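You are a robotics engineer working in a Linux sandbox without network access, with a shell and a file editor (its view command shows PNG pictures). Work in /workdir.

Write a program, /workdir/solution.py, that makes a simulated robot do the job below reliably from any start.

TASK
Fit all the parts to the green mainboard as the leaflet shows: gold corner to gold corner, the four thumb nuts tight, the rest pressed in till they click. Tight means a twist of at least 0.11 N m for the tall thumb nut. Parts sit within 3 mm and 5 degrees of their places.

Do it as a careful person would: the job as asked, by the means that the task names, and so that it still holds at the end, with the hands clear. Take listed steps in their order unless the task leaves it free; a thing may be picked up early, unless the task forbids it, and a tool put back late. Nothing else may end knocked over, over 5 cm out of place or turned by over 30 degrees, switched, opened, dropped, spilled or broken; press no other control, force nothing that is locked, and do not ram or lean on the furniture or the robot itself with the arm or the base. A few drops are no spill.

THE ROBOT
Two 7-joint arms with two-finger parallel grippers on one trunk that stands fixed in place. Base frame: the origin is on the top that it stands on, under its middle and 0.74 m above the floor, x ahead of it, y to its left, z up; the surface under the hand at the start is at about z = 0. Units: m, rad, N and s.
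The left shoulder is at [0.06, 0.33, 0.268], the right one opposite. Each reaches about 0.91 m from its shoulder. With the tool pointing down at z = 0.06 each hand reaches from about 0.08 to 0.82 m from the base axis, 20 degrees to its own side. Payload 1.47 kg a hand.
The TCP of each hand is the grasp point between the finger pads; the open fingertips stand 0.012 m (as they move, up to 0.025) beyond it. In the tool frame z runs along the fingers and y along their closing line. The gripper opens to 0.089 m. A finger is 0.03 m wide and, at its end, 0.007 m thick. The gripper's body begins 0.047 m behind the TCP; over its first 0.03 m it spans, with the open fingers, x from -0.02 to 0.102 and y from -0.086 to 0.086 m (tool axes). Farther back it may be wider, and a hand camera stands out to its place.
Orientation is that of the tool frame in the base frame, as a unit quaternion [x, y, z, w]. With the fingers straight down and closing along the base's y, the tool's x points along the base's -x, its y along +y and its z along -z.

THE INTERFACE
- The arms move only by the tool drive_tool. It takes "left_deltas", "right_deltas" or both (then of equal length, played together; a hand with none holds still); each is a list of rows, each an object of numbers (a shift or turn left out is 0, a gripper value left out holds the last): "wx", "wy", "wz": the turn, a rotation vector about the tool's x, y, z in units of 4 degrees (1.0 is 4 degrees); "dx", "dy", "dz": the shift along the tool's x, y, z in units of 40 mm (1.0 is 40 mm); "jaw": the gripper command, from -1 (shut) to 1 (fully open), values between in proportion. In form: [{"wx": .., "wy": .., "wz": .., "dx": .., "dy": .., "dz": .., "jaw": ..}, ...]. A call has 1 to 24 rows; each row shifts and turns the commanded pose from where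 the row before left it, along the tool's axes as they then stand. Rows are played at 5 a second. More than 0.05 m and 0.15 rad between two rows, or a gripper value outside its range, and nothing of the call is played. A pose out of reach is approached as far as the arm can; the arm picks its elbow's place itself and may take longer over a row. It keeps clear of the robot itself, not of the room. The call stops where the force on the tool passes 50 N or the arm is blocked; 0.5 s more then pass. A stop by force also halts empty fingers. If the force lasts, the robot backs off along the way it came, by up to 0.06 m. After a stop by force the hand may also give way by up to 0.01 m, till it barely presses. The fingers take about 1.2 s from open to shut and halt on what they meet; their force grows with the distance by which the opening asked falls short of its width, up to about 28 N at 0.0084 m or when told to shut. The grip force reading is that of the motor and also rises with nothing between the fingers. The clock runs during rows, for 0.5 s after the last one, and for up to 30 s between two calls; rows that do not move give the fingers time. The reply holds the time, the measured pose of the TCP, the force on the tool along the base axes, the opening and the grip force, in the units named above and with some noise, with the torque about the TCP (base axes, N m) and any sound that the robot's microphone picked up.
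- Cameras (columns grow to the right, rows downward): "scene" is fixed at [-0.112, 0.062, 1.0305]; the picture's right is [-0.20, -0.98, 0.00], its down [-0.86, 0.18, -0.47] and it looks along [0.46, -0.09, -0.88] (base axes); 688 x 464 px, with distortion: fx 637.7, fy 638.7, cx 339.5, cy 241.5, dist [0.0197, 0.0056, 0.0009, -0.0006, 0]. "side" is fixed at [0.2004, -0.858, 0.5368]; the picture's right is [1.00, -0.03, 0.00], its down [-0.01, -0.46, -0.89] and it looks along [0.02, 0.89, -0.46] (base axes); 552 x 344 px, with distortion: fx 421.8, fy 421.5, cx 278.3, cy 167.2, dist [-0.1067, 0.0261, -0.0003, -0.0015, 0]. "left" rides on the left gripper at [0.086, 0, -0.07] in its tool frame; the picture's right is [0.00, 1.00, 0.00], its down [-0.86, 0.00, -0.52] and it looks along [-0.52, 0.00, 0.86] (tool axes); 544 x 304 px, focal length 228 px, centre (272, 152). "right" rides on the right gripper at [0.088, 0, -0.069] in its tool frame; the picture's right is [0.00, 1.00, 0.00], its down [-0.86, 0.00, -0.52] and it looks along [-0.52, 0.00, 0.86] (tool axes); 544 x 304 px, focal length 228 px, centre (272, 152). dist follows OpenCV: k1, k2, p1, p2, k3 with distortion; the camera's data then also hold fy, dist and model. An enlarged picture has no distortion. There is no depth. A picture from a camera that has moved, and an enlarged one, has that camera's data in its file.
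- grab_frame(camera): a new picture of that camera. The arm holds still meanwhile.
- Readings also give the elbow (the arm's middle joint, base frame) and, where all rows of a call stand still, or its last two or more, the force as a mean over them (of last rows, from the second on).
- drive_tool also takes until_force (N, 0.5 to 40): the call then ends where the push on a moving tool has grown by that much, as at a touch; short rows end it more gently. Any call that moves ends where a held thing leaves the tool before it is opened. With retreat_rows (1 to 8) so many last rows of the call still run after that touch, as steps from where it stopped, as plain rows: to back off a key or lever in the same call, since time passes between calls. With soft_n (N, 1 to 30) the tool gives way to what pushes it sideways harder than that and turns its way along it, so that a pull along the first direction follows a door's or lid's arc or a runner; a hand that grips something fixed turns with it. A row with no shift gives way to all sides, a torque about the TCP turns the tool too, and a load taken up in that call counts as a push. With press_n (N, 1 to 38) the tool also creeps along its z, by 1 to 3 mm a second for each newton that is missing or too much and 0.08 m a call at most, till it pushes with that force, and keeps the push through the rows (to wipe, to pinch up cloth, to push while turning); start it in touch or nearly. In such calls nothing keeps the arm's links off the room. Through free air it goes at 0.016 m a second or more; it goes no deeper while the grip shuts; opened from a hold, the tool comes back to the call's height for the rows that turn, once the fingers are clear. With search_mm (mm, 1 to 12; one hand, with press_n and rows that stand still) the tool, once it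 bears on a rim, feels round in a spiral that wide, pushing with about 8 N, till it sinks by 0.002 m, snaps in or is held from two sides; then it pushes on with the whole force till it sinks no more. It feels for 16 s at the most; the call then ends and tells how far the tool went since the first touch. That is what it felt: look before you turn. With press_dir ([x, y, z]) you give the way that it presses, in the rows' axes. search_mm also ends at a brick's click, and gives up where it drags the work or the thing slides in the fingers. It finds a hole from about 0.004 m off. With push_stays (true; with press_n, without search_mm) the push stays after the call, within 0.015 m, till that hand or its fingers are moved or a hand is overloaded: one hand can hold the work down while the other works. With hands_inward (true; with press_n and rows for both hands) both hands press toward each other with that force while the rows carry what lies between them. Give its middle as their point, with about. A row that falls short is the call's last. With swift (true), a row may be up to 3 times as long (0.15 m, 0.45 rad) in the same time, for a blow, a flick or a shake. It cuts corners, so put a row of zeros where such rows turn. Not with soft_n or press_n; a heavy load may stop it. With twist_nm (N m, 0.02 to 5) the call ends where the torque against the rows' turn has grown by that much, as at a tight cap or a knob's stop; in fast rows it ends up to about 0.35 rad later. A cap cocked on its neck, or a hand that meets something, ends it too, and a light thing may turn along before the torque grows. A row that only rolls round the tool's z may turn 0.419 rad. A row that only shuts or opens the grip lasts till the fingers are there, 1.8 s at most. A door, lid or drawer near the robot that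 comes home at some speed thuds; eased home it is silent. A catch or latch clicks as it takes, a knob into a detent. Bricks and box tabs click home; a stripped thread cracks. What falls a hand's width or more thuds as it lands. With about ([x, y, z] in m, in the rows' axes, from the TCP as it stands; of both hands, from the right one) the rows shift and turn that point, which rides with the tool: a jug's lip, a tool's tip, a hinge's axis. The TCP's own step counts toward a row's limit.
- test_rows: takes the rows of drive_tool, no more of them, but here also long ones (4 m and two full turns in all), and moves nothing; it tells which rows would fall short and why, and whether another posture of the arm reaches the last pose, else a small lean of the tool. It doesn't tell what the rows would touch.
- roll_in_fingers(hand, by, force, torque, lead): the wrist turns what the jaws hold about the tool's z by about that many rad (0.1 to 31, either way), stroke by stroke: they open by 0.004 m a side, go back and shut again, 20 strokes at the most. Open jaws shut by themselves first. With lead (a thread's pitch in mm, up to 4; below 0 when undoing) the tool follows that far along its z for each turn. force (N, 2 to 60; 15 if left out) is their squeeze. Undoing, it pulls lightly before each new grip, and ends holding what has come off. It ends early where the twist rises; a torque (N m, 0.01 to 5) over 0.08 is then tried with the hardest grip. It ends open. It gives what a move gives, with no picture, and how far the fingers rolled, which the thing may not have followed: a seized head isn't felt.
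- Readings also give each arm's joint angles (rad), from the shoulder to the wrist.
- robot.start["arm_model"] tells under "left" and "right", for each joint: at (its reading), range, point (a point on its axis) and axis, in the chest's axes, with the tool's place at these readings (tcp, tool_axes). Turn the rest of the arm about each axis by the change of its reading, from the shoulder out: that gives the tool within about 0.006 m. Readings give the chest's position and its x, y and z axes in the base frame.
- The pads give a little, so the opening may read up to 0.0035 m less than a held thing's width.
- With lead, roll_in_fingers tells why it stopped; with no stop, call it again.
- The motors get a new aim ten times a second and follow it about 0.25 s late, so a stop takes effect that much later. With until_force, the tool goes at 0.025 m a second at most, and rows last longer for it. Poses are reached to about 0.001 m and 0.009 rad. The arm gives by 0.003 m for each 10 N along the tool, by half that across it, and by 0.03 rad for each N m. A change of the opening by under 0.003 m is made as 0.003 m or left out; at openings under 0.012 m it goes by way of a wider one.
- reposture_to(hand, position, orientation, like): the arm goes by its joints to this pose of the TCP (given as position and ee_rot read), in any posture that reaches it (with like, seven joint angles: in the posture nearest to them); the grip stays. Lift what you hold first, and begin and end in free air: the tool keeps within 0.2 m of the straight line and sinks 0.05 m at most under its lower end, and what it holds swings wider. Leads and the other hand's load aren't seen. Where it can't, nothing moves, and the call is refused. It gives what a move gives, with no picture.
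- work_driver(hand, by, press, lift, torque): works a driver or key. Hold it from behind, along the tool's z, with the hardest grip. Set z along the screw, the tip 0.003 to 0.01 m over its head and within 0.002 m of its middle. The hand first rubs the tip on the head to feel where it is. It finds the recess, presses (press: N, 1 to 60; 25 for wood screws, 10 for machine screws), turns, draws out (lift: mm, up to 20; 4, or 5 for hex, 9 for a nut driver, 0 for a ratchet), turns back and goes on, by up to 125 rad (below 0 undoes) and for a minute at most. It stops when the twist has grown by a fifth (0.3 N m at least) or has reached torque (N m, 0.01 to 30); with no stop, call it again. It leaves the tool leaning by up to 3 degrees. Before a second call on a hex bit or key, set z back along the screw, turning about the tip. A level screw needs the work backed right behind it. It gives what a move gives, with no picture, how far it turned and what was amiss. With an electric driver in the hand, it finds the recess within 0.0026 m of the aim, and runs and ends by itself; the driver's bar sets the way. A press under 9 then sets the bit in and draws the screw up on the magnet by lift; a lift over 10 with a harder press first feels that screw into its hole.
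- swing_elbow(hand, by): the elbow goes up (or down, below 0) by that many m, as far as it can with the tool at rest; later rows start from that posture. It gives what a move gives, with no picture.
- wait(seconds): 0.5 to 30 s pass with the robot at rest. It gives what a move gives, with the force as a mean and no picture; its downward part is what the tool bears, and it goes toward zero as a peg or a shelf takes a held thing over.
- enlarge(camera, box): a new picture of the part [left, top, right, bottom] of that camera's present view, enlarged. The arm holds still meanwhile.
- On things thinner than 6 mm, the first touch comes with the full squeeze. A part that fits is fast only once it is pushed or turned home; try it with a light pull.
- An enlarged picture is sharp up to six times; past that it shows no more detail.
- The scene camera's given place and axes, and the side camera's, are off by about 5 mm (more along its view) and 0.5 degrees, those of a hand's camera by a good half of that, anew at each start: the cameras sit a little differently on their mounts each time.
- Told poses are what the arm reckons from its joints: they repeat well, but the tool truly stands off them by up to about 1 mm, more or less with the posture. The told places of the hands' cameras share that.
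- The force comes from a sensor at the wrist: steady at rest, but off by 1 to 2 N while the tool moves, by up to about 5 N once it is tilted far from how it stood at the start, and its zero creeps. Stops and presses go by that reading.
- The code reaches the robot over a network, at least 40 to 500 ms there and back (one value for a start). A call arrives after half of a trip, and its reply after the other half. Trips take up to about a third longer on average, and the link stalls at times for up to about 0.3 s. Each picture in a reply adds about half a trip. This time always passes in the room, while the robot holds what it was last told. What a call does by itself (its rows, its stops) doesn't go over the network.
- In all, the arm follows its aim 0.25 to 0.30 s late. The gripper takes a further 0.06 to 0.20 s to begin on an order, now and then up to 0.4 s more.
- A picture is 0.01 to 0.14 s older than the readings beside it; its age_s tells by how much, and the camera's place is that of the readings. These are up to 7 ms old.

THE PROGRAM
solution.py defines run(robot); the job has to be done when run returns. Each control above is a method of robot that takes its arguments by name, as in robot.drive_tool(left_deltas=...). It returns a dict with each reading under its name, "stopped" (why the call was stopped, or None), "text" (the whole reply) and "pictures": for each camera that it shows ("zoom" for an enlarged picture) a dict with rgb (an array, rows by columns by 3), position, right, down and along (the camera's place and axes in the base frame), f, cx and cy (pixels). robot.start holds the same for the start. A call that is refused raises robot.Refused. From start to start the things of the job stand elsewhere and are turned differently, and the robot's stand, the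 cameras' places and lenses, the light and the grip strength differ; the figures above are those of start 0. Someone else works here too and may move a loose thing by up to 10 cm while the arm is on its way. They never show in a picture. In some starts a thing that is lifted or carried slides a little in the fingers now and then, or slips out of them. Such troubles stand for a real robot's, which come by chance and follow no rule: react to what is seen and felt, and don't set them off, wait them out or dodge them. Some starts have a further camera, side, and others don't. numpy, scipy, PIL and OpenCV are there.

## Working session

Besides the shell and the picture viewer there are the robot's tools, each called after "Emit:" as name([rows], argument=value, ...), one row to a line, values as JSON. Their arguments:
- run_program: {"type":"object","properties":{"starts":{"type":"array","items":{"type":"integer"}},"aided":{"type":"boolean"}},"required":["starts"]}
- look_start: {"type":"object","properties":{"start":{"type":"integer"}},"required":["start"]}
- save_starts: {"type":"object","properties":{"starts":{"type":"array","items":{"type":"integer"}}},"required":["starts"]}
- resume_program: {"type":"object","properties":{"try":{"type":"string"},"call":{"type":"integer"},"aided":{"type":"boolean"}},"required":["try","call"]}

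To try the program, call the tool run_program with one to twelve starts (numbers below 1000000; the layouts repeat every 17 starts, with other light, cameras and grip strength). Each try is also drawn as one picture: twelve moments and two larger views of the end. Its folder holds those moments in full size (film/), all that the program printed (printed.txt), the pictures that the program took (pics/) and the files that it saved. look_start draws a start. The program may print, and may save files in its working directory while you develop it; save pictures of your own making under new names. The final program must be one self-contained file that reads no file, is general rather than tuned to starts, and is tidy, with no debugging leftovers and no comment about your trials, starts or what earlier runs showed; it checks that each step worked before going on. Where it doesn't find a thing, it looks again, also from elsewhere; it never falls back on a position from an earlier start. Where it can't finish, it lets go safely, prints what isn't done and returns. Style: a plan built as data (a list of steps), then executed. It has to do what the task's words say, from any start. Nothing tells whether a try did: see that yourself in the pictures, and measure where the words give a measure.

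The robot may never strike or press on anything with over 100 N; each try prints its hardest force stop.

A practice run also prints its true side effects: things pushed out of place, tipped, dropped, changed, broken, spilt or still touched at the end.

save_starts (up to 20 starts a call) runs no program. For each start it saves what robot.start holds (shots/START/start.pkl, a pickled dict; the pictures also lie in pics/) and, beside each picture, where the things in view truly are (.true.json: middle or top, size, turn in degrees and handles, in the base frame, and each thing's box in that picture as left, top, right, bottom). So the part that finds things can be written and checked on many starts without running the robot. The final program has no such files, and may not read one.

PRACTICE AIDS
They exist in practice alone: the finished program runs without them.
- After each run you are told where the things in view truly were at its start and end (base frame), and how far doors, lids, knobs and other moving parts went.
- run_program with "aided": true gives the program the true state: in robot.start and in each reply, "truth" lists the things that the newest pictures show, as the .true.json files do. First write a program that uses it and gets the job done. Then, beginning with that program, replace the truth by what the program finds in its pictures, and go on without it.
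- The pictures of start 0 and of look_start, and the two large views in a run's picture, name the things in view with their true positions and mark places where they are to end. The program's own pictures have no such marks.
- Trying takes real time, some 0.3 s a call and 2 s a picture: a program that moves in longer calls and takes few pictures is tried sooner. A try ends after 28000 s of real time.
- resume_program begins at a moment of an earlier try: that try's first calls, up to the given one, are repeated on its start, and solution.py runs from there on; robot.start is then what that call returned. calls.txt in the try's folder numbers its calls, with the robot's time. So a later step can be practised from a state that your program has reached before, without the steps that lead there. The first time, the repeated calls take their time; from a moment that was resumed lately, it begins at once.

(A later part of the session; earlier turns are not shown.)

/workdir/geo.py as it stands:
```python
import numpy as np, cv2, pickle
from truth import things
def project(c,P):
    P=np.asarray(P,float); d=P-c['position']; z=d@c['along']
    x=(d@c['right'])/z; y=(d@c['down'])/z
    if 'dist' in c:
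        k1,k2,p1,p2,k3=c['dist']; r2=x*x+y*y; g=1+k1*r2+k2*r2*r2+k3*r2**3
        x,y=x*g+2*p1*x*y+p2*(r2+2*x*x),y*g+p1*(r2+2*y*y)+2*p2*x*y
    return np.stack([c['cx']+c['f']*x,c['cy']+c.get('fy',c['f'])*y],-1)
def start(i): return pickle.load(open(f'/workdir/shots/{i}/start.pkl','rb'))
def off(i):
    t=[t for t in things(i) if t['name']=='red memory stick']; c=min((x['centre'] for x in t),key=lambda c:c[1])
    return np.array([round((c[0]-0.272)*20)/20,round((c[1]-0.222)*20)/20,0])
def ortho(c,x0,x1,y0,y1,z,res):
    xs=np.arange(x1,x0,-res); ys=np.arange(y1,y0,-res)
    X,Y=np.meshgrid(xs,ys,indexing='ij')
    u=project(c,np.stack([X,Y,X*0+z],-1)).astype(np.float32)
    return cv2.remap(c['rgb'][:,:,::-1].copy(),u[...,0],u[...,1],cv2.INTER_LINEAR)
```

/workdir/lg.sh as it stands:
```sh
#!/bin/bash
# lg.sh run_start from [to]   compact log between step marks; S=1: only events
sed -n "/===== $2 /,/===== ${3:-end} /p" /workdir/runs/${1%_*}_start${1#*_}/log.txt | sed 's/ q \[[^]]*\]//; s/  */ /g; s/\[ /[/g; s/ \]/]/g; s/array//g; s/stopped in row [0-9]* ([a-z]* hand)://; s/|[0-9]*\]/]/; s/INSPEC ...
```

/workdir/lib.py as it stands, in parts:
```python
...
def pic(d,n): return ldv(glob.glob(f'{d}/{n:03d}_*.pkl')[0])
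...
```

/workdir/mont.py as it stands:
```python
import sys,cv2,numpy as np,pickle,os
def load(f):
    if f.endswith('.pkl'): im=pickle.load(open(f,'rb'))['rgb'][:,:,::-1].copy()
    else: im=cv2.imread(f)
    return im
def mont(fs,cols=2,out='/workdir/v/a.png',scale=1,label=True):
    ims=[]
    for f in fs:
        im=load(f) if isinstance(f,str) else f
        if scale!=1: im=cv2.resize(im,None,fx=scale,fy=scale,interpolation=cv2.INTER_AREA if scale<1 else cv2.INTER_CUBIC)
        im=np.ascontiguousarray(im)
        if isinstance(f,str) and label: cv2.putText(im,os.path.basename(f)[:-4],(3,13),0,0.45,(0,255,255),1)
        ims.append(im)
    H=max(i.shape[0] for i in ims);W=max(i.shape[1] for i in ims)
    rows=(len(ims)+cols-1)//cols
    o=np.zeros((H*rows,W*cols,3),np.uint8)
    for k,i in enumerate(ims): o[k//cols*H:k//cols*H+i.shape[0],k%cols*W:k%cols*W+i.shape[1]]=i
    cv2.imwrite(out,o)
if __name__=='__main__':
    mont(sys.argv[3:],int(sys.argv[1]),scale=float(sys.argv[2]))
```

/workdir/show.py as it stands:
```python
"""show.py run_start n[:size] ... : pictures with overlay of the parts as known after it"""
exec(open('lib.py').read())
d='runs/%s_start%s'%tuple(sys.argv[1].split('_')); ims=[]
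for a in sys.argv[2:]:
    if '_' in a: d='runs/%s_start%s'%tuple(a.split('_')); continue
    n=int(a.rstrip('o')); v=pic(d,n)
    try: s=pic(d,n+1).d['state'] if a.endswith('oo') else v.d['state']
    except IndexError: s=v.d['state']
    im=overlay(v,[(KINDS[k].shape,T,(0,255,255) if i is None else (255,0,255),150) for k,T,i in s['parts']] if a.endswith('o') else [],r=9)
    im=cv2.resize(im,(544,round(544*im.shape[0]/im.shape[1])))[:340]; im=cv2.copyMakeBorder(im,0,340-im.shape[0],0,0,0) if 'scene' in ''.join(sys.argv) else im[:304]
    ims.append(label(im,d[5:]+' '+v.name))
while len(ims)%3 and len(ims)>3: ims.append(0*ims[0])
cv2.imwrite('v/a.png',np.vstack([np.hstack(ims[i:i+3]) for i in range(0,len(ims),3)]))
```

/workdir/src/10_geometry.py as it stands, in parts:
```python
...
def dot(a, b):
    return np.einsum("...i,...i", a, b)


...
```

```bash
cd /workdir; S=1 W=150 ./lg.sh 023_77 0 3 | head -70
```

```text
[119] ===== 0 clock 119.2 pic 23 call 50
[127] PIN processor -> 0.31 [206.8 140.2 3.7] r[0.9 1.5 -62.1]
[133] PIN processor -> 0.32 [204 137.5 8.8] r[25.9 7.3 24.6]
[138] PIN processor -> 0.33 [201.1 138.3 5.2] r[26.6 -9.6 113.7]
[138] PIN boot module -> 0.58 [171.8 85.5 11.4] r[-1.7 0.8 -178.5]
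[138] PICK right c10.0 ['Site'] tilt 8/30 38.0 [50.0] [0 11.4 1.5]
[148] CONFIRM 0.43 [0.49 0.77 0.83] [-0.19 -1.12 0.1]
[152]  r [198.6 152.4 41.6] F [-0.3 -0.5 1.3] w49.9  TOUCH 
[156] SETBACK the fingers did not get round the processor 28
[161] PIN processor -> 0.31 [202 138.9 6.6] r[12.7 11.2 -161]
[167] PIN processor -> 0.32 [201.5 136.8 5.7] r[9.5 5.2 -69.8]
[173] PIN processor -> 0.28 [202.3 138.6 3.7] r[13 -9.4 24.6]
[173] SETBACK the processor is not where it was seen 32
[186] SIGHT processor 0.32 [108.9 93.6 28.2] r[1.5 -1.6 -81.4]
[192] SIGHT processor 0.37 [-151.4 -108.7 12.2] r[20 6.6 2.4]
[202] SIGHT processor 0.61 [-290.2 -80.8 22.1] r[2.4 2.3 0.1]
[207] PIN processor -> 0.50 [-290.6 -80.3 21.5] r[0.7 0.2 -89.7]
[211] PIN processor -> 0.53 [-290.4 -80.3 21.5] r[-0.2 0.5 -179.9]
[211] PIN memory stick -> 0.73 [-247.3 -48.2 11.6] r[0 0.6 -0]
[211] PICK right c3.9 ['Site', 'Site'] tilt 15/15 38.0 [45.0, 47.0] [0 -7.6 4.5]
[237] CONFIRM 0.70 [0.73 0.93 1] [-0.53 -0.68 0.21]
[262] INSP 0.67 0.69 [-0.49 1.03 -0.51] [0.9 0.03 -0.03] [32 -39.8 50.4] r[-0 1 -0.1] 48
[267] INSP 0.64 0.64 [0.57 -0.29 -0.09] [0.04 0.13 0.02] [30.7 -39.4 39.1] r[-0 -0 -0.2] 50
[272]  r [29.8 -40.6 60.7] F [-0.7 -0.2 1.1] w37.7  TOUCH 
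[272] DOWN [0.19 1.97 0.19] [30.8 -40.1 33.2] r[-0 -0 -0.2] 3.900000000000002
[276] CHECK processor 0.68 [30.6 -40 33.2] r[-0 0.4 -0.1] [0.35 1.97 0.44] False 52
[283] OFF GOAL [-0.17 0 0.17 0 -0.01 -0 0.01]
[288]  r [30.8 -40 62.2] F [-0.2 0 0.8] w0.0  TOUCH 
[290]  r [30.9 -39.9 61.3] F [-0.1 0.1 0.1] w0.0  TOUCH heard: snap
[290] PRESSED True [0.08 -0.08 1.1]
[295] CHECK processor 0.63 [31 -40.3 31.9] r[2.1 0.6 0.1] [0.34 0.69 2.14] True 54
[295] ===== 1 clock 295.1 pic 54 call 141
[303] PIN blue heat sink -> 0.72 [273.5 26.2 10.6] r[1.7 -0 -180]
[307] PIN blue heat sink -> 0.66 [273.4 25.9 10.6] r[-1.6 0.1 179.9]
[307] PIN thumb nut -> 0.45 [268.8 -61.1 20.1] r[-82 -57.8 -75.9]
[307] PICK left c0.8 ['Site', 'Site'] tilt 1/0 30.0 [42.0, 39.0] [-0 0 7.6]
[320] CONFIRM 0.90 [0.91 0.99 1] [-0.4 -0.12 -0.08]
[338] TWINS 0.73 [0.53 0.52]
[338] INSP 0.73 0.72 [2.14 0.69 -0.88] [0.39 0.61 0.05] [-48.8 65.6 49] r[0.1 -0.7 -0.2] 60
[343] INSP 0.75 0.76 [0.41 -0.18 0.85] [-0.31 1.86 -0.81] [-50.5 66.1 36.5] r[-0.2 -2.1 0.6] 62
[354]  l [-52.4 66.6 63.5] F [-0.1 0.3 0.5] w30.0  TOUCH 
[354] DOWN [0.16 1.51 0.24] [-50.9 66.1 30.8] r[0.1 -0.2 -0.1] 3.9999999999999964
[357]  l [-52 66.6 63.4] F [-0.4 0.5 2.1] w30.0  TOUCH 
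[360]  l [-52.7 66.2 62.2] F [-0.5 0.5 -0.2] w30.0  TOUCH heard: snap
[360] PUSHED True [0.11 0.22 0.71]
[364] CHECK blue heat sink 0.83 [-50.9 65.8 29.5] r[-0.2 0.2 -0.3] [0.22 0.17 0.44] True 64
[364] ===== 2 clock 364.1 pic 64 call 178
[374] PIN narrow heat sink -> 0.26 [-250.1 240.8 -2.7] r[13.1 13.4 87.8]
[379] PIN narrow heat sink -> 0.28 [-261.5 245.5 6.4] r[18.5 -18.4 -89.6]
[384] PIN narrow heat sink -> 0.15 [-231.4 239.7 11] r[-55.4 -74.3 58.9]
[384] SETBACK the narrow heat sink is not where it was seen 68
[389] SIGHT narrow heat sink 0.36 [-252.8 297.2 6.4] r[70.7 -71.4 -68.6]
[392] SIGHT narrow heat sink 0.48 [-134.8 -6.6 33.9] r[123.2 -123.2 -8.5]
[405] PIN narrow heat sink -> 0.38 [-133.7 -3.2 28.3] r[120.1 -120 -13.8]
[410] PIN narrow heat sink -> 0.27 [-133.8 -5.5 28.5] r[120.4 -120.2 -13.3]
[416] PIN narrow heat sink -> 0.24 [-135.4 -17.9 19.9] r[111.3 -111.3 -29.3]
[416] SETBACK the narrow heat sink is not where it was seen 81
[429] SIGHT narrow heat sink 0.43 [-261.4 -13.4 32.9] r[-112.4 -108.9 10.4]
[437] PIN narrow heat sink -> 0.25 [-279.7 -32.2 48.1] r[-106.6 -102.5 27.3]
[443] PIN narrow heat sink -> 0.18 [-286.9 -21.9 58.6] r[-106.9 -106.9 34.7]
[443] SETBACK the narrow heat sink is not where it was seen 85
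[450] SIGHT narrow heat sink 0.35 [-309.3 4.2 32.8] r[110.5 -110.3 -29.7]
[454] SIGHT narrow heat sink 0.45 [178.4 240.2 0] r[2.8 -4.2 -97.8]
[469] PIN narrow heat sink -> 0.28 [177.1 236.6 12.2] r[13.8 -25.2 80.1]
[476] PIN narrow heat sink -> 0.26 [172.1 245.6 18.6] r[-107.8 -108.6 38]
[485] PIN narrow heat sink -> 0.15 [158.9 251.7 -2.6] r[5.6 5.5 90.7]
[485] SETBACK the narrow heat sink is not where it was seen 98
[490] ===== 2 clock 489.8 pic 98 call 240
[492] SIGHT narrow heat sink 0.63 [176.1 139.7 4.3] r[78.5 22.2 27.3]
[496] OFF GOAL [-0.32 0.01 0.32 -0 0.02 0.01 -0.01]
```

```bash
cd /workdir; sed -n '1,/===== 0 /p' runs/023_start77/log.txt | grep -v -e ' VIEW ' -e '  \. ' | sed 's/  */ /g; s/\[ /[/g' | cut -c1-110; S=1 W=130 ./lg.sh 023_77 6 8 | grep -v -e INSP -e TOUCH | head -90; ls runs/023_start77/*.pkl | head -24 | xargs -n1 basename | tr '\n' ' '
```

```text
[60|4] CAL [0.26 0.14 0.57 0.07 0.09 0.06] [-0.8 0.5 -0.16] [0.79 -0.5 -0.07] [-0.27 -2.09 -1.87] [3.71 3.81 -
[63|7] SIGHT copper heat sink 0.13 [177.7 95.4 40.9] r[-123.2 120. -1.9]
[63|8] SIGHT graphics card 0.60 [-242.6 49.1 11.7] r[0.1 -1.1 -0.3]
[63|9] SIGHT memory stick 0.55 [-218.1 -48.7 12.1] r[-0.4 -0.2 0.4]
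[63|10] SIGHT memory stick 0.53 [-162.7 -47.8 12. ] r[1.5 0.3 -0.3]
[63|11] SIGHT memory stick 0.52 [-190.6 -48.2 12. ] r[1.2 0.2 -0.3]
[63|12] SIGHT memory stick 0.52 [-246.2 -48.1 11.9] r[-2.2 -0.7 0.6]
[63|13] SIGHT network card 0.57 [-233.1 95.2 11.7] r[-0.4 -0.7 0.2]
[63|15] SIGHT blue heat sink 0.77 [273.5 25. 12.3] r[-2.2 -3. 179.8]
[63|16] SIGHT licence key 0.61 [261.9 85. 11.9] r[1.8 0.6 -179.8]
[63|17] SIGHT boot module 0.72 [174.3 85.5 12. ] r[-2.9 -2.4 179.3]
[63|17] SIGHT security module 0.00 
[63|18] SIGHT processor 0.47 [209.1 142.3 0.1] r[-6.7 -3.1 24.5]
[63|24] SIGHT beeper 0.82 [304. 85.1 11.9] r[1.2 -0.9 -160.3]
[63|26] SIGHT narrow heat sink 0.51 [-263.5 239.3 21.9] r[136.1 -109.9 -7.9]
[63|29] SIGHT thumb nut 0.61 [270.8 -61.2 14.9] r[-62.5 -54.8 -87.8]
[63|30] SIGHT thumb nut 0.55 [287.2 -148.4 5.9] r[-74.6 -56.8 -87.6]
[63|32] SIGHT thumb nut 0.41 [-138.7 207.7 6.7] r[-2.9 -84.4 4.6]
[63|34] SIGHT thumb nut 0.35 [-211. 210.3 4.4] r[1.4 -78. 13.5]
[103|35] SIGHT copper heat sink 0.80 [197.6 -53.6 12.6] r[-0.9 0.1 -179.9]
[103|35] SIGHT security module 0.00 
[103|36] SIGHT thumb nut 0.40 [194.7 -156.3 5.8] r[71.9 -52.4 71.7]
[112|36] SIGHT security module 0.00 
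[119|37] SIGHT security module 0.59 [160. 39.4 16.6] r[66.7 87.2 103.5]
[119|38] ===== 0 clock 119.2 pic 23 call 50
[1279] ===== 6 clock 1279.0 pic 153 call 477
[1309] PIN thumb nut -> 0.20 [-141.9 238.4 28] r[27 -105.6 23.3]
[1316] PIN thumb nut -> 0.23 [-192.1 218.6 13.1] r[116 23.7 111.1]
[1316] SETBACK the thumb nut is not where it was seen 156
[1324] SIGHT thumb nut 0.34 [-100 214.5 8.5] r[-11.4 -88.7 -0]
[1327] SIGHT thumb nut 0.39 [-45.6 209.7 7.8] r[120.8 4.9 127.3]
[1355] PIN thumb nut -> 0.26 [-37.9 239.9 12.9] r[76 -37.2 126.6]
[1359] PIN thumb nut -> 0.27 [-3 217.7 11.9] r[13 -82.3 -4.6]
[1359] SETBACK the thumb nut is not where it was seen 168
[1374] SIGHT thumb nut 0.39 [-129 213.4 1.6] r[-96.9 4.1 -139]
[1386] PIN thumb nut -> 0.30 [-124.9 216.2 14.1] r[-127.6 3.9 -124.2]
[1390] OFF GOAL [-0.22 -0 0.22 -0 -0.01 0 0.01]
[1393] PIN thumb nut -> 0.28 [-82 216.3 14] r[8.6 -89.8 -7]
[1401] PIN thumb nut -> 0.29 [-81.9 216.3 14.2] r[-4 -90.8 5.3]
[1401] SETBACK the thumb nut is not where it was seen 173
[1409] SIGHT thumb nut 0.30 [-24.2 99.4 31.4] r[-62.2 -57.8 -86.4]
[1412] SIGHT thumb nut 0.37 [-209.8 210.9 4.9] r[2.2 -79.3 12.6]
[1427] SIGHT thumb nut 0.30 [227.6 -150.2 0.3] r[10.6 1.1 90]
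[1437] SIGHT thumb nut 0.41 [-373.2 -337.7 7.3] r[-119.1 6.8 -126.9]
[1449] PIN thumb nut -> 0.21 [-356.6 -347.1 -0.2] r[-4.2 -2 134.9]
[1455] PIN thumb nut -> 0.20 [-373 -350.2 1.3] r[-100.4 -17.9 -117]
[1455] SETBACK the thumb nut is not where it was seen 187
[1458] ===== 7 clock 1458.3 pic 187 call 557
[1461] SIGHT thumb nut 0.41 [-376.8 -347 0.7] r[-90 -3.4 -135.9]
[1468] PIN thumb nut -> 0.28 [-383.5 -349.2 5.1] r[-109.2 7.6 -141.9]
[1472] PIN thumb nut -> 0.25 [-384.8 -350.7 9.1] r[119.7 3.9 130.9]
[1472] SETBACK the thumb nut is not where it was seen 191
[1476] SIGHT thumb nut 0.38 [-359.7 -348.3 7.4] r[6.2 -86 12.6]
[1481] SIGHT thumb nut 0.42 [126.5 211.4 6] r[-117.7 8.9 -135.7]
[1505] PIN thumb nut -> 0.31 [161.9 238.3 39.3] r[100.9 -117.5 31]
[1512] PIN thumb nut -> 0.36 [126.5 222.1 4.5] r[118.6 6.2 122.4]
[1516] PIN thumb nut -> 0.35 [126.4 222.2 4.6] r[-112.3 28.5 -117.6]
[1516] PICK left c12.7 ['Site', 'Sharing'] tilt 6/90 42.0 [54.0, 52.0] [8 15 21]
[1532] CONFIRM 0.48 [0.49 1 0.74] [0.67 0.26 0.04]
[1542] SETBACK the fingers did not get round the thumb nut 205
[1558] OFF GOAL [-0.16 0.01 0.16 -0 -0.01 0 0.01]
[1561] PIN thumb nut -> 0.46 [282.2 -151 21.3] r[-88.3 -41.9 -68.7]
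[1564] PIN thumb nut -> 0.44 [282.4 -151.3 20.5] r[-86.9 -57.3 -81.5]
[1568] PIN thumb nut -> 0.46 [282.6 -151.4 20.3] r[-81.2 -69.6 -91.5]
[1568] PICK left c5.2 ['Site', 'Sharing'] tilt 31/75 11.0 [23.0, 21.0] [-3.19 0.85 2.8]
[1582] CONFIRM 0.64 [0.65 0.98 1] [0.01 0.56 0]
[1591] TAKE c0.8 tilt 0 20.0 [1.93 -0.52 29.4]
[1593] MEET 2.2 [155.2 85.9 134.1] r[-57.4 -17.8 -160.7]
[1595] REFUSED left 2 [0.456, 0.545, 0.843, 2.042, 0.237, 0.578, -2.557] [0.559, 0.147, 0.185, 2.225, 1.01, 0.774, 1.662] other [-
[1648] DOWN [0.29 5.75 0.14] [65 -69.3 49.4] r[-0.1 -0 -0.1] 9.75
[1651] CHECK thumb nut 0.54 [65.2 -69.2 46.8] r[-0.2 -0.1 -0] [0.32 3.19 0.26] False 220
[1723]  r [65.5 -69 99.9] F [-0.6 -0.5 -0.8] w29.5 fingers rolled: 19.024|strokes: 7
[1783]  r [65.2 -69.2 97.1] F [-0.6 -0.3 -0.7] w29.5 fingers rolled: 15.708|strokes: 6
[1817]  r [64.7 -69 96.6] F [-0.5 -0.4 -0.7] w30.5 the twist at the wrist rose to the torque asked for fingers rolled: 3.613|strok
[1829]  r [64.9 -68.8 96.4] F [-0.5 -0.5 -0.8] w29.3 the twist at the wrist rose to the torque asked for fingers rolled: 0.017|str
[1835] CHECK thumb nut 0.49 [65 -69.6 44.3] r[-1.3 0.7 -0.1] [0.64 0.69 1.5] True 222
[1835] ===== 6 clock 1834.9 pic 222 call 664
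[1852] PIN thumb nut -> 0.24 [123 225.2 23.7] r[117 21.5 115.2]
[1859] PIN thumb nut -> 0.22 [124.7 223.9 7.2] r[-111.2 27.8 -131.8]
[1859] SETBACK the thumb nut is not where it was seen 225
[1866] SIGHT thumb nut 0.26 [169.2 224.5 3.8] r[-45.7 -66 -58.5]
[1873] SIGHT thumb nut 0.38 [-208.5 212.3 5.4] r[12.4 -79.6 -0.7]
[1884] SIGHT thumb nut 0.41 [-372.6 -340.8 6.2] r[-116.8 -12.8 -133.1]
[1892] PIN thumb nut -> 0.21 [-353.9 -345.5 9.5] r[11.2 -84.9 2.2]
[1899] PIN thumb nut -> 0.19 [-353 -367 10.3] r[-16.4 -81 -21.1]
[1899] SETBACK the thumb nut is not where it was seen 238
[1906] SIGHT thumb nut 0.45 [-232.4 -269.5 3] r[40 -66.4 59.1]
[1912] PIN thumb nut -> 0.27 [-233.3 -279.6 9.5] r[7.3 -77.9 4.1]
[1917] PIN thumb nut -> 0.24 [-238.8 -278.5 17.3] r[33.3 -66.7 39.5]
[1917] SETBACK the thumb nut is not where it was seen 242
[1929] SIGHT thumb nut 0.51 [-295 -324.1 3.1] r[-76.3 -35.5 -86.7]
[1939] PIN thumb nut -> 0.24 [-255.7 -290.2 11.2] r[17.3 -71.4 21.8]
[1944] PIN thumb nut -> 0.22 [-299.4 -277.2 10] r[93.4 -57.5 111.1]
[1944] SETBACK the thumb nut is not where it was seen 246
[1951] ===== 8 clock 1950.6 pic 246 call 721
001_scene.pkl 002_left.pkl 003_left.pkl 004_left.pkl 005_left.pkl 006_left.pkl 007_right.pkl 008_right.pkl 009_right.pkl 010_right.pkl 011_right.pkl 012_scene.pkl 013_scene.pkl 014_scene.pkl 015_scene.pkl 016_scene.pkl 017_scene.pkl 018_scene.pkl 019_scene.pkl 020_scene.pkl 021_right.pkl 022_left.pkl 023_right.pkl 024_right.pkl 
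```

```bash
cd /workdir; python show.py 023_77 1 13 14 15 17 19 21o 22o 23o
```

```text
(no output)
```

View /workdir/v/a.png

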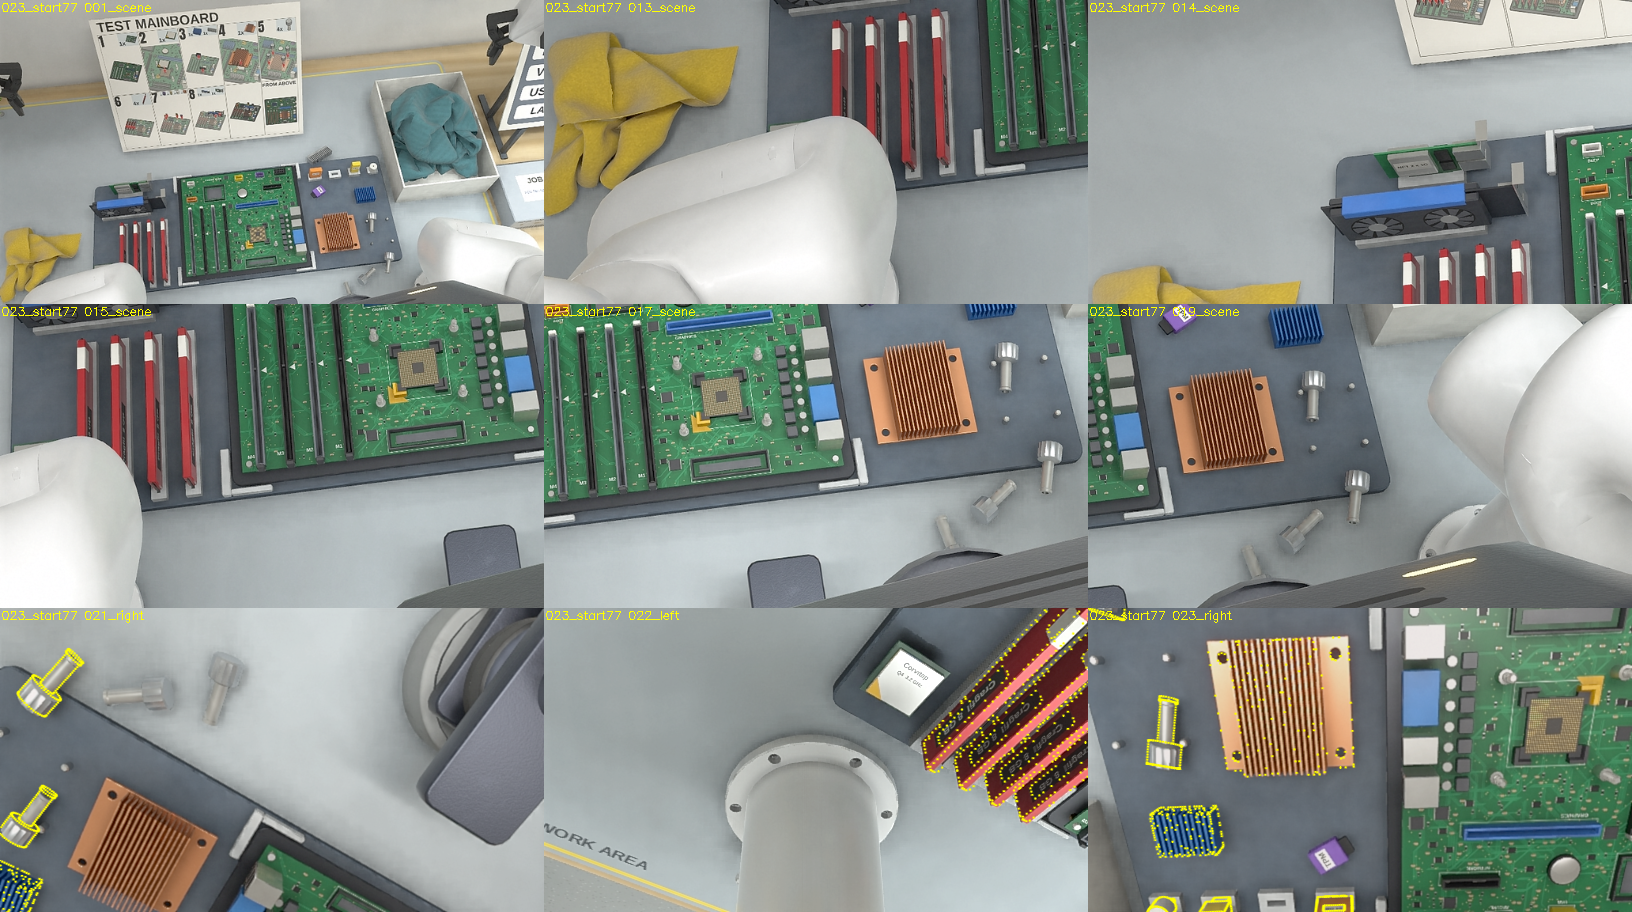

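```bash
cd /workdir; for s in 69 70 71 72 81 82 83 84; do grep -e SETBACK -e REFUSED runs/023_start$s/log.txt | cut -c1-100 | sed "s/^/$s /"; done; grep -c 'OFF GOAL' runs/023*/log.txt | tr '\n' ' '; grep -h 'OFF GOAL' runs/023*/log.txt | python -c "
import sys,re,numpy as np
r=[np.array(re.findall(r'\[([^\]]*)\]',l)[1].split(),float) for l in sys.stdin]; r=np.array(r); m=np.abs(r).max(1); print(len(r),np.histogram(m,[0,.2,.3,.5,.8,1.2,9])[0])
print(r[m>.5])"; grep -c reposture runs/023*/calls.txt | tr '\n' ' '
```

```text
69 [433|80] SETBACK the thumb nut has been put down, to be taken anew 70
69 [2213|219] SETBACK the network card has been put down, to be taken anew 232
70 [1043|121] SETBACK the thumb nut has been put down, to be taken anew 99
70 [1914|184] SETBACK the security module has been put down, to be taken anew 176
70 [2029|194] SETBACK the part has turned in the fingers 194
70 [2273|219] SETBACK the right arm has taken another posture than planned 232
71 [1852|168] REFUSED left 2 [0.846, 0.461, 0.278, 1.888, -0.138, 0.805, -1.726] [1.103, -0.14, -0.27, 
71 [2002|184] SETBACK the beeper is not where it was seen 202
71 [2061|200] SETBACK the beeper has been put down, to be taken anew 208
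72 [227|45] SETBACK the blue heat sink is no longer as it was seen 38
72 [505|70] REFUSED left 2 [0.689, 0.6, 0.44, 1.953, 1.014, 0.833, -2.311] [0.283, -0.366, 0.167, 2.708
72 [1337|102] REFUSED right 2 [1.909, -0.445, 0.04, 2.897, 2.494, -0.59, -0.887] [0.958, -0.086, -0.228
72 [1337|102] REFUSED right 1 [1.909, -0.445, 0.04, 2.897, 2.494, -0.59, -0.887] [1.434, -0.266, -0.094
81 [1821|158] SETBACK the security module has been put down, to be taken anew 186
81 [2175|201] SETBACK the fingers did not get round the graphics card 242
81 [2199|203] SETBACK the fingers did not get round the graphics card 246
81 [2230|206] SETBACK the fingers did not get round the graphics card 250
82 [1671|130] SETBACK the right arm has taken another posture than planned 150
82 [1958|157] REFUSED left 2 [0.342, 0.019, 0.459, 2.388, 1.478, 0.581, -1.742] [0.508, 0.106, 0.489, 2
82 [1958|157] REFUSED left 1 [0.342, 0.019, 0.459, 2.388, 1.478, 0.581, -1.742] [0.425, 0.063, 0.474, 2
82 [1980|157] REFUSED left 2 [0.415, 0.115, 0.581, 2.494, 2.477, 1.084, 2.368] [0.429, 0.043, -0.107, 2
83 [505|83] SETBACK the thumb nut slipped out of the fingers 70
83 [1214|145] SETBACK the thumb nut has been put down, to be taken anew 109
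83 [1560|166] SETBACK the thumb nut slipped out of the fingers 129
83 [2200|222] SETBACK the security module had to be moved to a place with more room 186
84 [310|58] SETBACK the copper heat sink slipped out of the fingers 60
84 [347|63] SETBACK the fingers did not get round the copper heat sink 65
84 [377|68] SETBACK the fingers did not get round the copper heat sink 69
84 [1761|178] SETBACK the security module had to be moved to a place with more room 181
84 [1962|205] SETBACK the beeper has been put down, to be taken anew 209
runs/023_start69/log.txt:9 runs/023_start70/log.txt:7 runs/023_start71/log.txt:2 runs/023_start72/log.txt:4 runs/023_start75/log.txt:7 runs/023_start77/log.txt:9 runs/023_start81/log.txt:7 runs/023_start82/log.txt:5 runs/023_start83/log.txt:2 runs/023_start84/log.txt:4 56 [26 12 10  4  0  4]
[[ 0.77  0.   -0.77  0.    0.   -0.01 -0.02]
 [ 0.71 -0.09 -0.24 -0.23  0.37 -0.39 -0.77]
 [ 0.63  0.49 -0.31 -0.6   2.89 -3.07 -2.95]
 [ 0.69 -0.1  -0.42 -0.01 -0.26  0.05  0.32]
 [ 1.89 -0.45 -1.08 -0.39  0.32 -0.65 -1.11]
 [-0.54  0.13  0.2  -0.03  0.41  0.16 -0.3 ]
 [ 0.91 -0.07 -0.35 -0.4   0.79 -0.52 -1.27]
 [ 1.16  0.36 -0.5  -0.59  2.55 -2.73 -2.63]]
runs/023_start69/calls.txt:297 runs/023_start70/calls.txt:321 runs/023_start71/calls.txt:320 runs/023_start72/calls.txt:279 runs/023_start75/calls.txt:433 runs/023_start77/calls.txt:433 runs/023_start81/calls.txt:310 runs/023_start82/calls.txt:270 runs/023_start83/calls.txt:330 runs/023_start84/calls.txt:277 
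```

```bash
cd /workdir; for s in 70 77 82; do grep -B4 'another posture' runs/023_start$s/log.txt | sed 's/  */ /g; s/\[ /[/g; s/ e \[[^]]*\] [0-9.]* F/ F/' | cut -c1-170 | sed "s/^/$s /"; done; grep -h -B3 -A1 reposture runs/023_start82/calls.txt | head -8 | cut -c1-300
```

```text
70 [2264|219] . l [-361.2 70.9 380. ] F [-0.2 0. -0.2] w60.0 q [-0.2 -0.6 -0.1 2.1 -0.1 1.6 0.1] 
70 [2267|219] . r [338.1 263.8 407.6] F [-1.4 -0.3 -0.8] w17.9 q [0.2 -0.2 0. 1.9 -0.2 1.2 -0.1] 
70 [2273|219] . r [632.9 -52.2 574.2] F [-1.3 -0.4 -1.3] w17.9 q [-0. -0.4 -0.4 1.3 2.6 -1.6 -2.6] 
70 [2273|219] OFF GOAL [0.63 0.49 -0.31 -0.6 2.89 -3.07 -2.95]
70 [2273|219] SETBACK the right arm has taken another posture than planned 232
77 [736|137] VIEW left 1.6 1
77 [738|137] . l [-315.8 257.2 734.5] F [-0.1 -2.2 0.7] w59.5 q [0.6 -0.3 -0.2 1.4 2. -0.7 -1.9] 
77 [742|137] . l [-68.3 348.2 758.7] F [0.5 -2.8 0.2] w59.5 q [2.4 -0.6 -1.2 1.1 1.7 -0.6 -2.2] 
77 [742|137] OFF GOAL [1.89 -0.45 -1.08 -0.39 0.32 -0.65 -1.11]
77 [742|137] SETBACK the left arm has taken another posture than planned 127
77 --
77 [2342|331] . r [-95. 90.7 194.1] F [0.4 -1.1 -2.5] w28.8 q [1. 0.1 -0. 2.2 1.3 0.4 1.4] 
77 [2346|332] . r [393.5 303.3 461.8] F [0.9 -1.7 -2.7] w28.8 q [0. -0.4 -0.2 2.1 0.8 0.8 0.8] 
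77 [2349|332] . r [724.1 -121. 604.1] F [-0.2 -1. -1.1] w28.8 q [-1.4 -0.7 -0.2 1.9 0.6 1.3 -0.1] 
77 [2349|332] OFF GOAL [-0.54 0.13 0.2 -0.03 0.41 0.16 -0.3 ]
77 [2349|332] SETBACK the right arm has taken another posture than planned 306
82 [1662|129] ===== 11 clock 1662.3 pic 150 call 517
82 [1666|130] . r [153.2 145. 370.5] F [0. 0.1 -0.6] w11.9 q [0.5 -0.3 0. 2. 0. 1.1 1.2] 
82 [1671|130] . r [410.9 59.7 539.4] F [0.1 0.1 -1.2] w11.9 q [1.1 -0.5 -0.5 1.5 2.6 -1.5 -1.4] 
82 [1671|130] OFF GOAL [1.16 0.36 -0.5 -0.59 2.55 -2.73 -2.63]
82 [1671|130] SETBACK the right arm has taken another posture than planned 150
1 1.4 s drive_tool
2 2.8 s drive_tool
3 6.7 s reposture_to
4 10.6 s reposture_to
5 10.9 s enlarge
6 15.2 s reposture_to
7 15.5 s enlarge
8 19.7 s reposture_to
```

```bash
cd /workdir; S=1 W=150 ./lg.sh 023_81 16 17 | head -32; echo; S=1 W=150 ./lg.sh 023_84 3 4 | head -30
```

```text
[2140] ===== 16 clock 2140.1 pic 238 call 846
[2154] PIN graphics card -> 0.63 [-363.7 125.2 7.2] r[63 51.2 65.1]
[2159] PIN graphics card -> 0.63 [-363.8 125.4 7.3] r[63.4 51.2 65]
[2159] PICK left c6.0 ['Site', 'Sharing'] tilt 14/90 62.0 [74.0, 72.0] [42 -3 31]
[2165] CONFIRM 0.62 [0.68 0.82 0.93] [0.51 0.22 -0.25]
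[2175] SETBACK the fingers did not get round the graphics card 242
[2180] PIN graphics card -> 0.63 [-368.4 127.3 7.5] r[64.8 52.3 64.8]
[2185] PIN graphics card -> 0.62 [-368.4 127.9 7.4] r[64.7 52.6 64.7]
[2185] PICK left c6.3 ['Site', 'Sharing'] tilt 12/90 62.0 [74.0, 72.0] [42 -4 31]
[2189] CONFIRM 0.62 [0.63 0.95 0.85] [-0.4 -0.21 -0.13]
[2199] SETBACK the fingers did not get round the graphics card 246
[2208] PIN graphics card -> 0.71 [-372.6 128.8 7] r[65.5 53.9 65.3]
[2214] PIN graphics card -> 0.69 [-372.6 128.7 7.3] r[65 53.7 65.4]
[2214] PICK left c7.4 ['Site', 'Sharing'] tilt 11/90 62.0 [74.0, 72.0] [42 -4 31]
[2220] CONFIRM 0.62 [0.64 0.93 0.85] [-0.02 0.02 -0.1]
[2230] SETBACK the fingers did not get round the graphics card 250
[2240] PIN graphics card -> 0.52 [-377.7 131.1 10] r[76.2 63.7 60.7]
[2245] PIN graphics card -> 0.56 [-378.1 131.1 8.9] r[74.3 62.2 61.5]
[2250] PIN graphics card -> 0.52 [-378.1 131.3 9] r[74.3 62.2 61.5]
[2250] PICK left c6.8 ['Site', 'Sharing'] tilt 15/90 62.0 [74.0, 72.0] [36 -3 31]
[2255] CONFIRM 0.64 [0.67 0.92 0.97] [0.24 -0.21 -0.26]
[2265] TAKE c1.1 tilt 0 15.0 [1.5 0 44.4]
[2266] MEET 2.7 [201.6 21 201.6] r[36.5 36.5 96.3]
[2272] OFF GOAL [-0.17 0 0.17 -0 0.01 0 -0]
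[2276] INSP 0.54 0.54 [-0.4 -0.57 0.61] [-0.59 0.16 -0.17] [202 20.8 200.7] r[36.3 36.1 96.7] 257
[2279] INSP 0.53 0.53 [0.03 -0.11 -0.14] [0.29 0.02 -0.18] [201.9 20.7 200.9] r[36.4 36.4 96.7] 259
[2296] INSP 0.44 0.59 [0.8 0.27 0.96] [0.3 3.14 -0.06] [33.6 27.1 50.4] r[-0.3 3.3 -0.2] 261
[2301] INSP 0.62 0.62 [-0.32 0.42 0.38] [-0.06 -0.09 0] [37.5 27.5 40.3] r[-0.2 -0.1 -0.2] 263
[2310]  r [36.7 26.1 105.5] F [0 0.7 -1.2] w14.8  TOUCH 
[2310] DOWN [0.77 5.31 0.26] [36.3 26.6 34.9] r[-0.2 -0.1 -0.2] 6.899999999999999
[2314]  r [36.7 26.3 101.4] F [0.6 1.9 -1.6] w14.8  TOUCH heard: snap
[2314] PUSHED True [0.7 1.21 0.26]

[280] ===== 3 clock 279.8 pic 56 call 153
[286] PIN copper heat sink -> 0.57 [197.3 -55.9 12.3] r[0.2 0.5 180]
[289] PIN copper heat sink -> 0.54 [197.3 -55.7 12.2] r[-0.4 0 -179.9]
[289] PIN thumb nut -> 0.42 [191.3 -141.8 19.6] r[-62.5 -69.3 -40.2]
[289] PICK left c0.9 ['Site', 'Site'] tilt 0/0 50.0 [62.0, 59.0] [0 -0 11.4]
[299] CONFIRM 0.79 [0.79 0.99 1] [0.34 0.14 -0.01]
[310]  l [198.1 -55.7 90.9] F [-0.1 -0.1 0.1] w30.0  the held thing left the tool 
[310] SETBACK the copper heat sink slipped out of the fingers 60
[317] SIGHT copper heat sink 0.63 [191.3 -55.9 40.2] r[-173.3 -4.4 -29.2]
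[324] PIN copper heat sink -> 0.51 [194.2 -57.7 3.7] r[-13 -4.4 -176.8]
[328] PIN copper heat sink -> 0.53 [192.9 -56.3 3.8] r[-23.5 -2.7 -175.4]
[328] PIN thumb nut -> 0.45 [192.1 -140.6 19.2] r[-60.1 -66 -32.8]
[328] PICK left c1.1 ['Site', 'Site'] tilt 15/0 50.0 [62.0, 59.0] [0 -0 18]
[340] CONFIRM 0.51 [0.52 0.99 0.71] [-0.17 0 0.03]
[344]  l [203.7 -54.3 48.9] F [-1.1 3.4 4.8] w57.7  TOUCH 
[345]  l [204.3 -54 48.2] F [-0.3 0.6 1.5] w62.5  the held thing left the tool 
[347] SETBACK the fingers did not get round the copper heat sink 65
[354] PIN copper heat sink -> 0.50 [195.7 -56.5 5] r[-11 2.2 -177]
[359] PIN copper heat sink -> 0.50 [196.3 -57.2 4.6] r[-9 0.4 -176.7]
[359] PIN thumb nut -> 0.44 [191.5 -141.2 20.2] r[-64.6 -67.8 -34.2]
[359] PICK left c1.3 ['Site', 'Site'] tilt 6/0 50.0 [62.0, 59.0] [0 -0 11.4]
[370] CONFIRM 0.48 [0.49 0.96 0.75] [0.64 0.23 -0.01]
[377] SETBACK the fingers did not get round the copper heat sink 69
[386] PIN copper heat sink -> 0.51 [196.3 -56.7 5.6] r[-8.6 0.6 -176.8]
[391] PIN copper heat sink -> 0.49 [198.9 -56.3 6.2] r[6.7 1.7 -176]
[396] PIN copper heat sink -> 0.61 [196.2 -54.3 12.1] r[2.8 2.3 -176.4]
[396] PIN thumb nut -> 0.44 [191.6 -140.1 19.4] r[-62.3 -65 -31.6]
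[396] PICK left c1.7 ['Site', 'Site'] tilt 2/0 50.0 [62.0, 59.0] [0 -0 11.4]
[405] CONFIRM 0.60 [0.62 0.95 1] [0.51 -0.22 -0.07]
[420] INSP 0.38 0.43 [1.92 -2.56 7.09] [3.34 3.94 6.06] [27.6 -36.6 77.5] r[5.2 -6.2 173.5] 76
```

```bash
cd /workdir; python show.py 023_81 242o 246o 250o 023_84 63o 65o 69o
```

```text
(no output)
```

View /workdir/v/a.png

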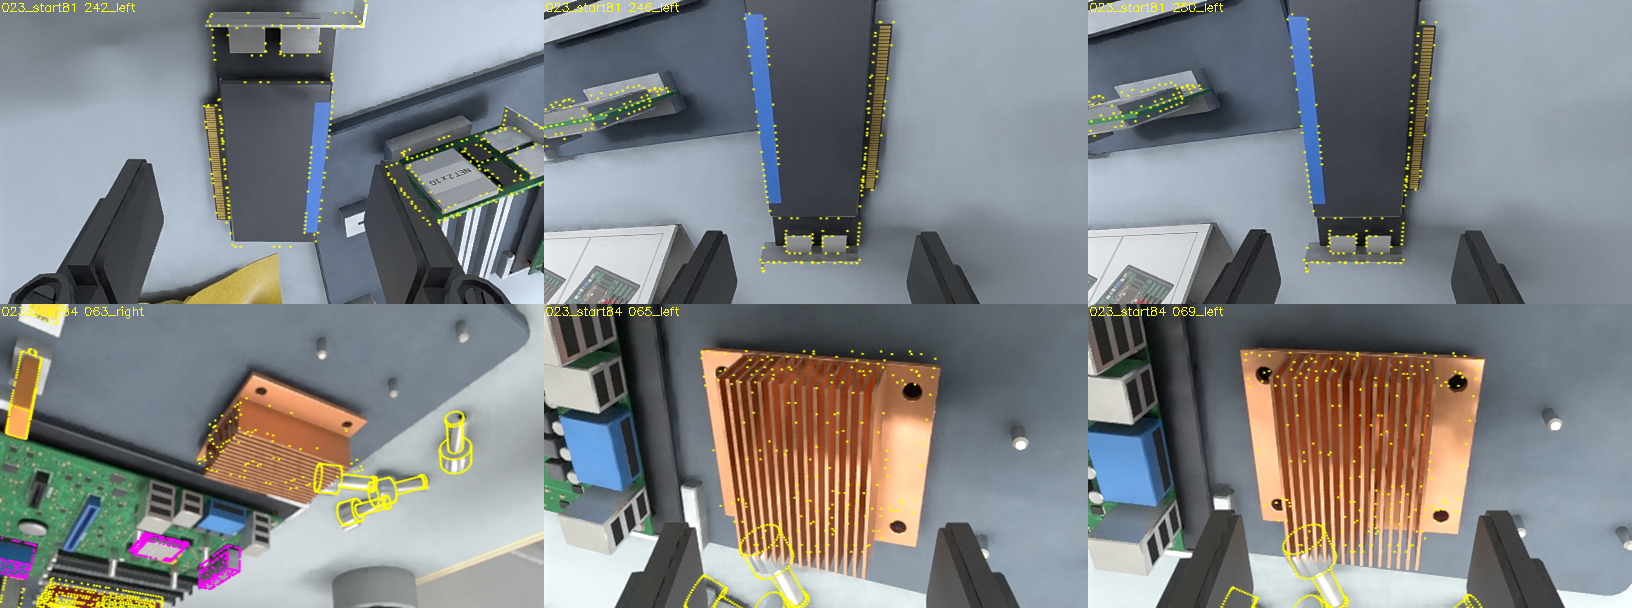

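```bash
cd /workdir; ls runs/023_start75/*scene.pkl | xargs -n1 basename | cut -c1-3 | tr '\n' ' '; cat > /tmp/t.py <<'EOF'
exec(open('lib.py').read())
d='runs/023_start75'; ns=sorted(int(os.path.basename(f)[:3]) for f in glob.glob(d+'/*scene.pkl'))
ims=[]
def diff(a,b):
    A,B=(cv2.GaussianBlur((v.rgb.astype(np.float32)/255)**.75,(0,0),1.5) for v in (a,b))
    print(np.median(B/(A+1e-3),(0,1)),np.median(np.abs(A-B)))
    (ax,ay),(bx,by)=a.slopes,b.slopes
    g=np.sqrt(dot(ax-bx,ax-bx)+dot(ay-by,ay-by)); 
    return [b.rgb[:,:,::-1],np.clip(np.abs(A-B)*255*6,0,255).astype(np.uint8)[:,:,::-1],np.dstack([np.clip(g*40,0,255).astype(np.uint8)]*3)]
first=ns[2:10]; later=ns[10:18]; print(first,later)
rows=[np.hstack([cv2.resize(np.ascontiguousarray(i),(516,348),interpolation=cv2.INTER_AREA) for i in diff(pic(d,first[k]),pic(d,later[k]))]) for k in (1,3,4)]
cv2.imwrite('v/a.png',np.vstack(rows))
EOF
python /tmp/t.py
```

```text
001 012 013 014 015 016 017 018 019 020 047 048 049 050 051 052 053 054 279 280 281 282 283 284 285 286 [13, 14, 15, 16, 17, 18, 19, 20] [47, 48, 49, 50, 51, 52, 53, 54]
[1. 1. 1.] 0.004878223
[1. 1. 1.] 0.004319012
[1. 1. 1.] 0.0032251477
```

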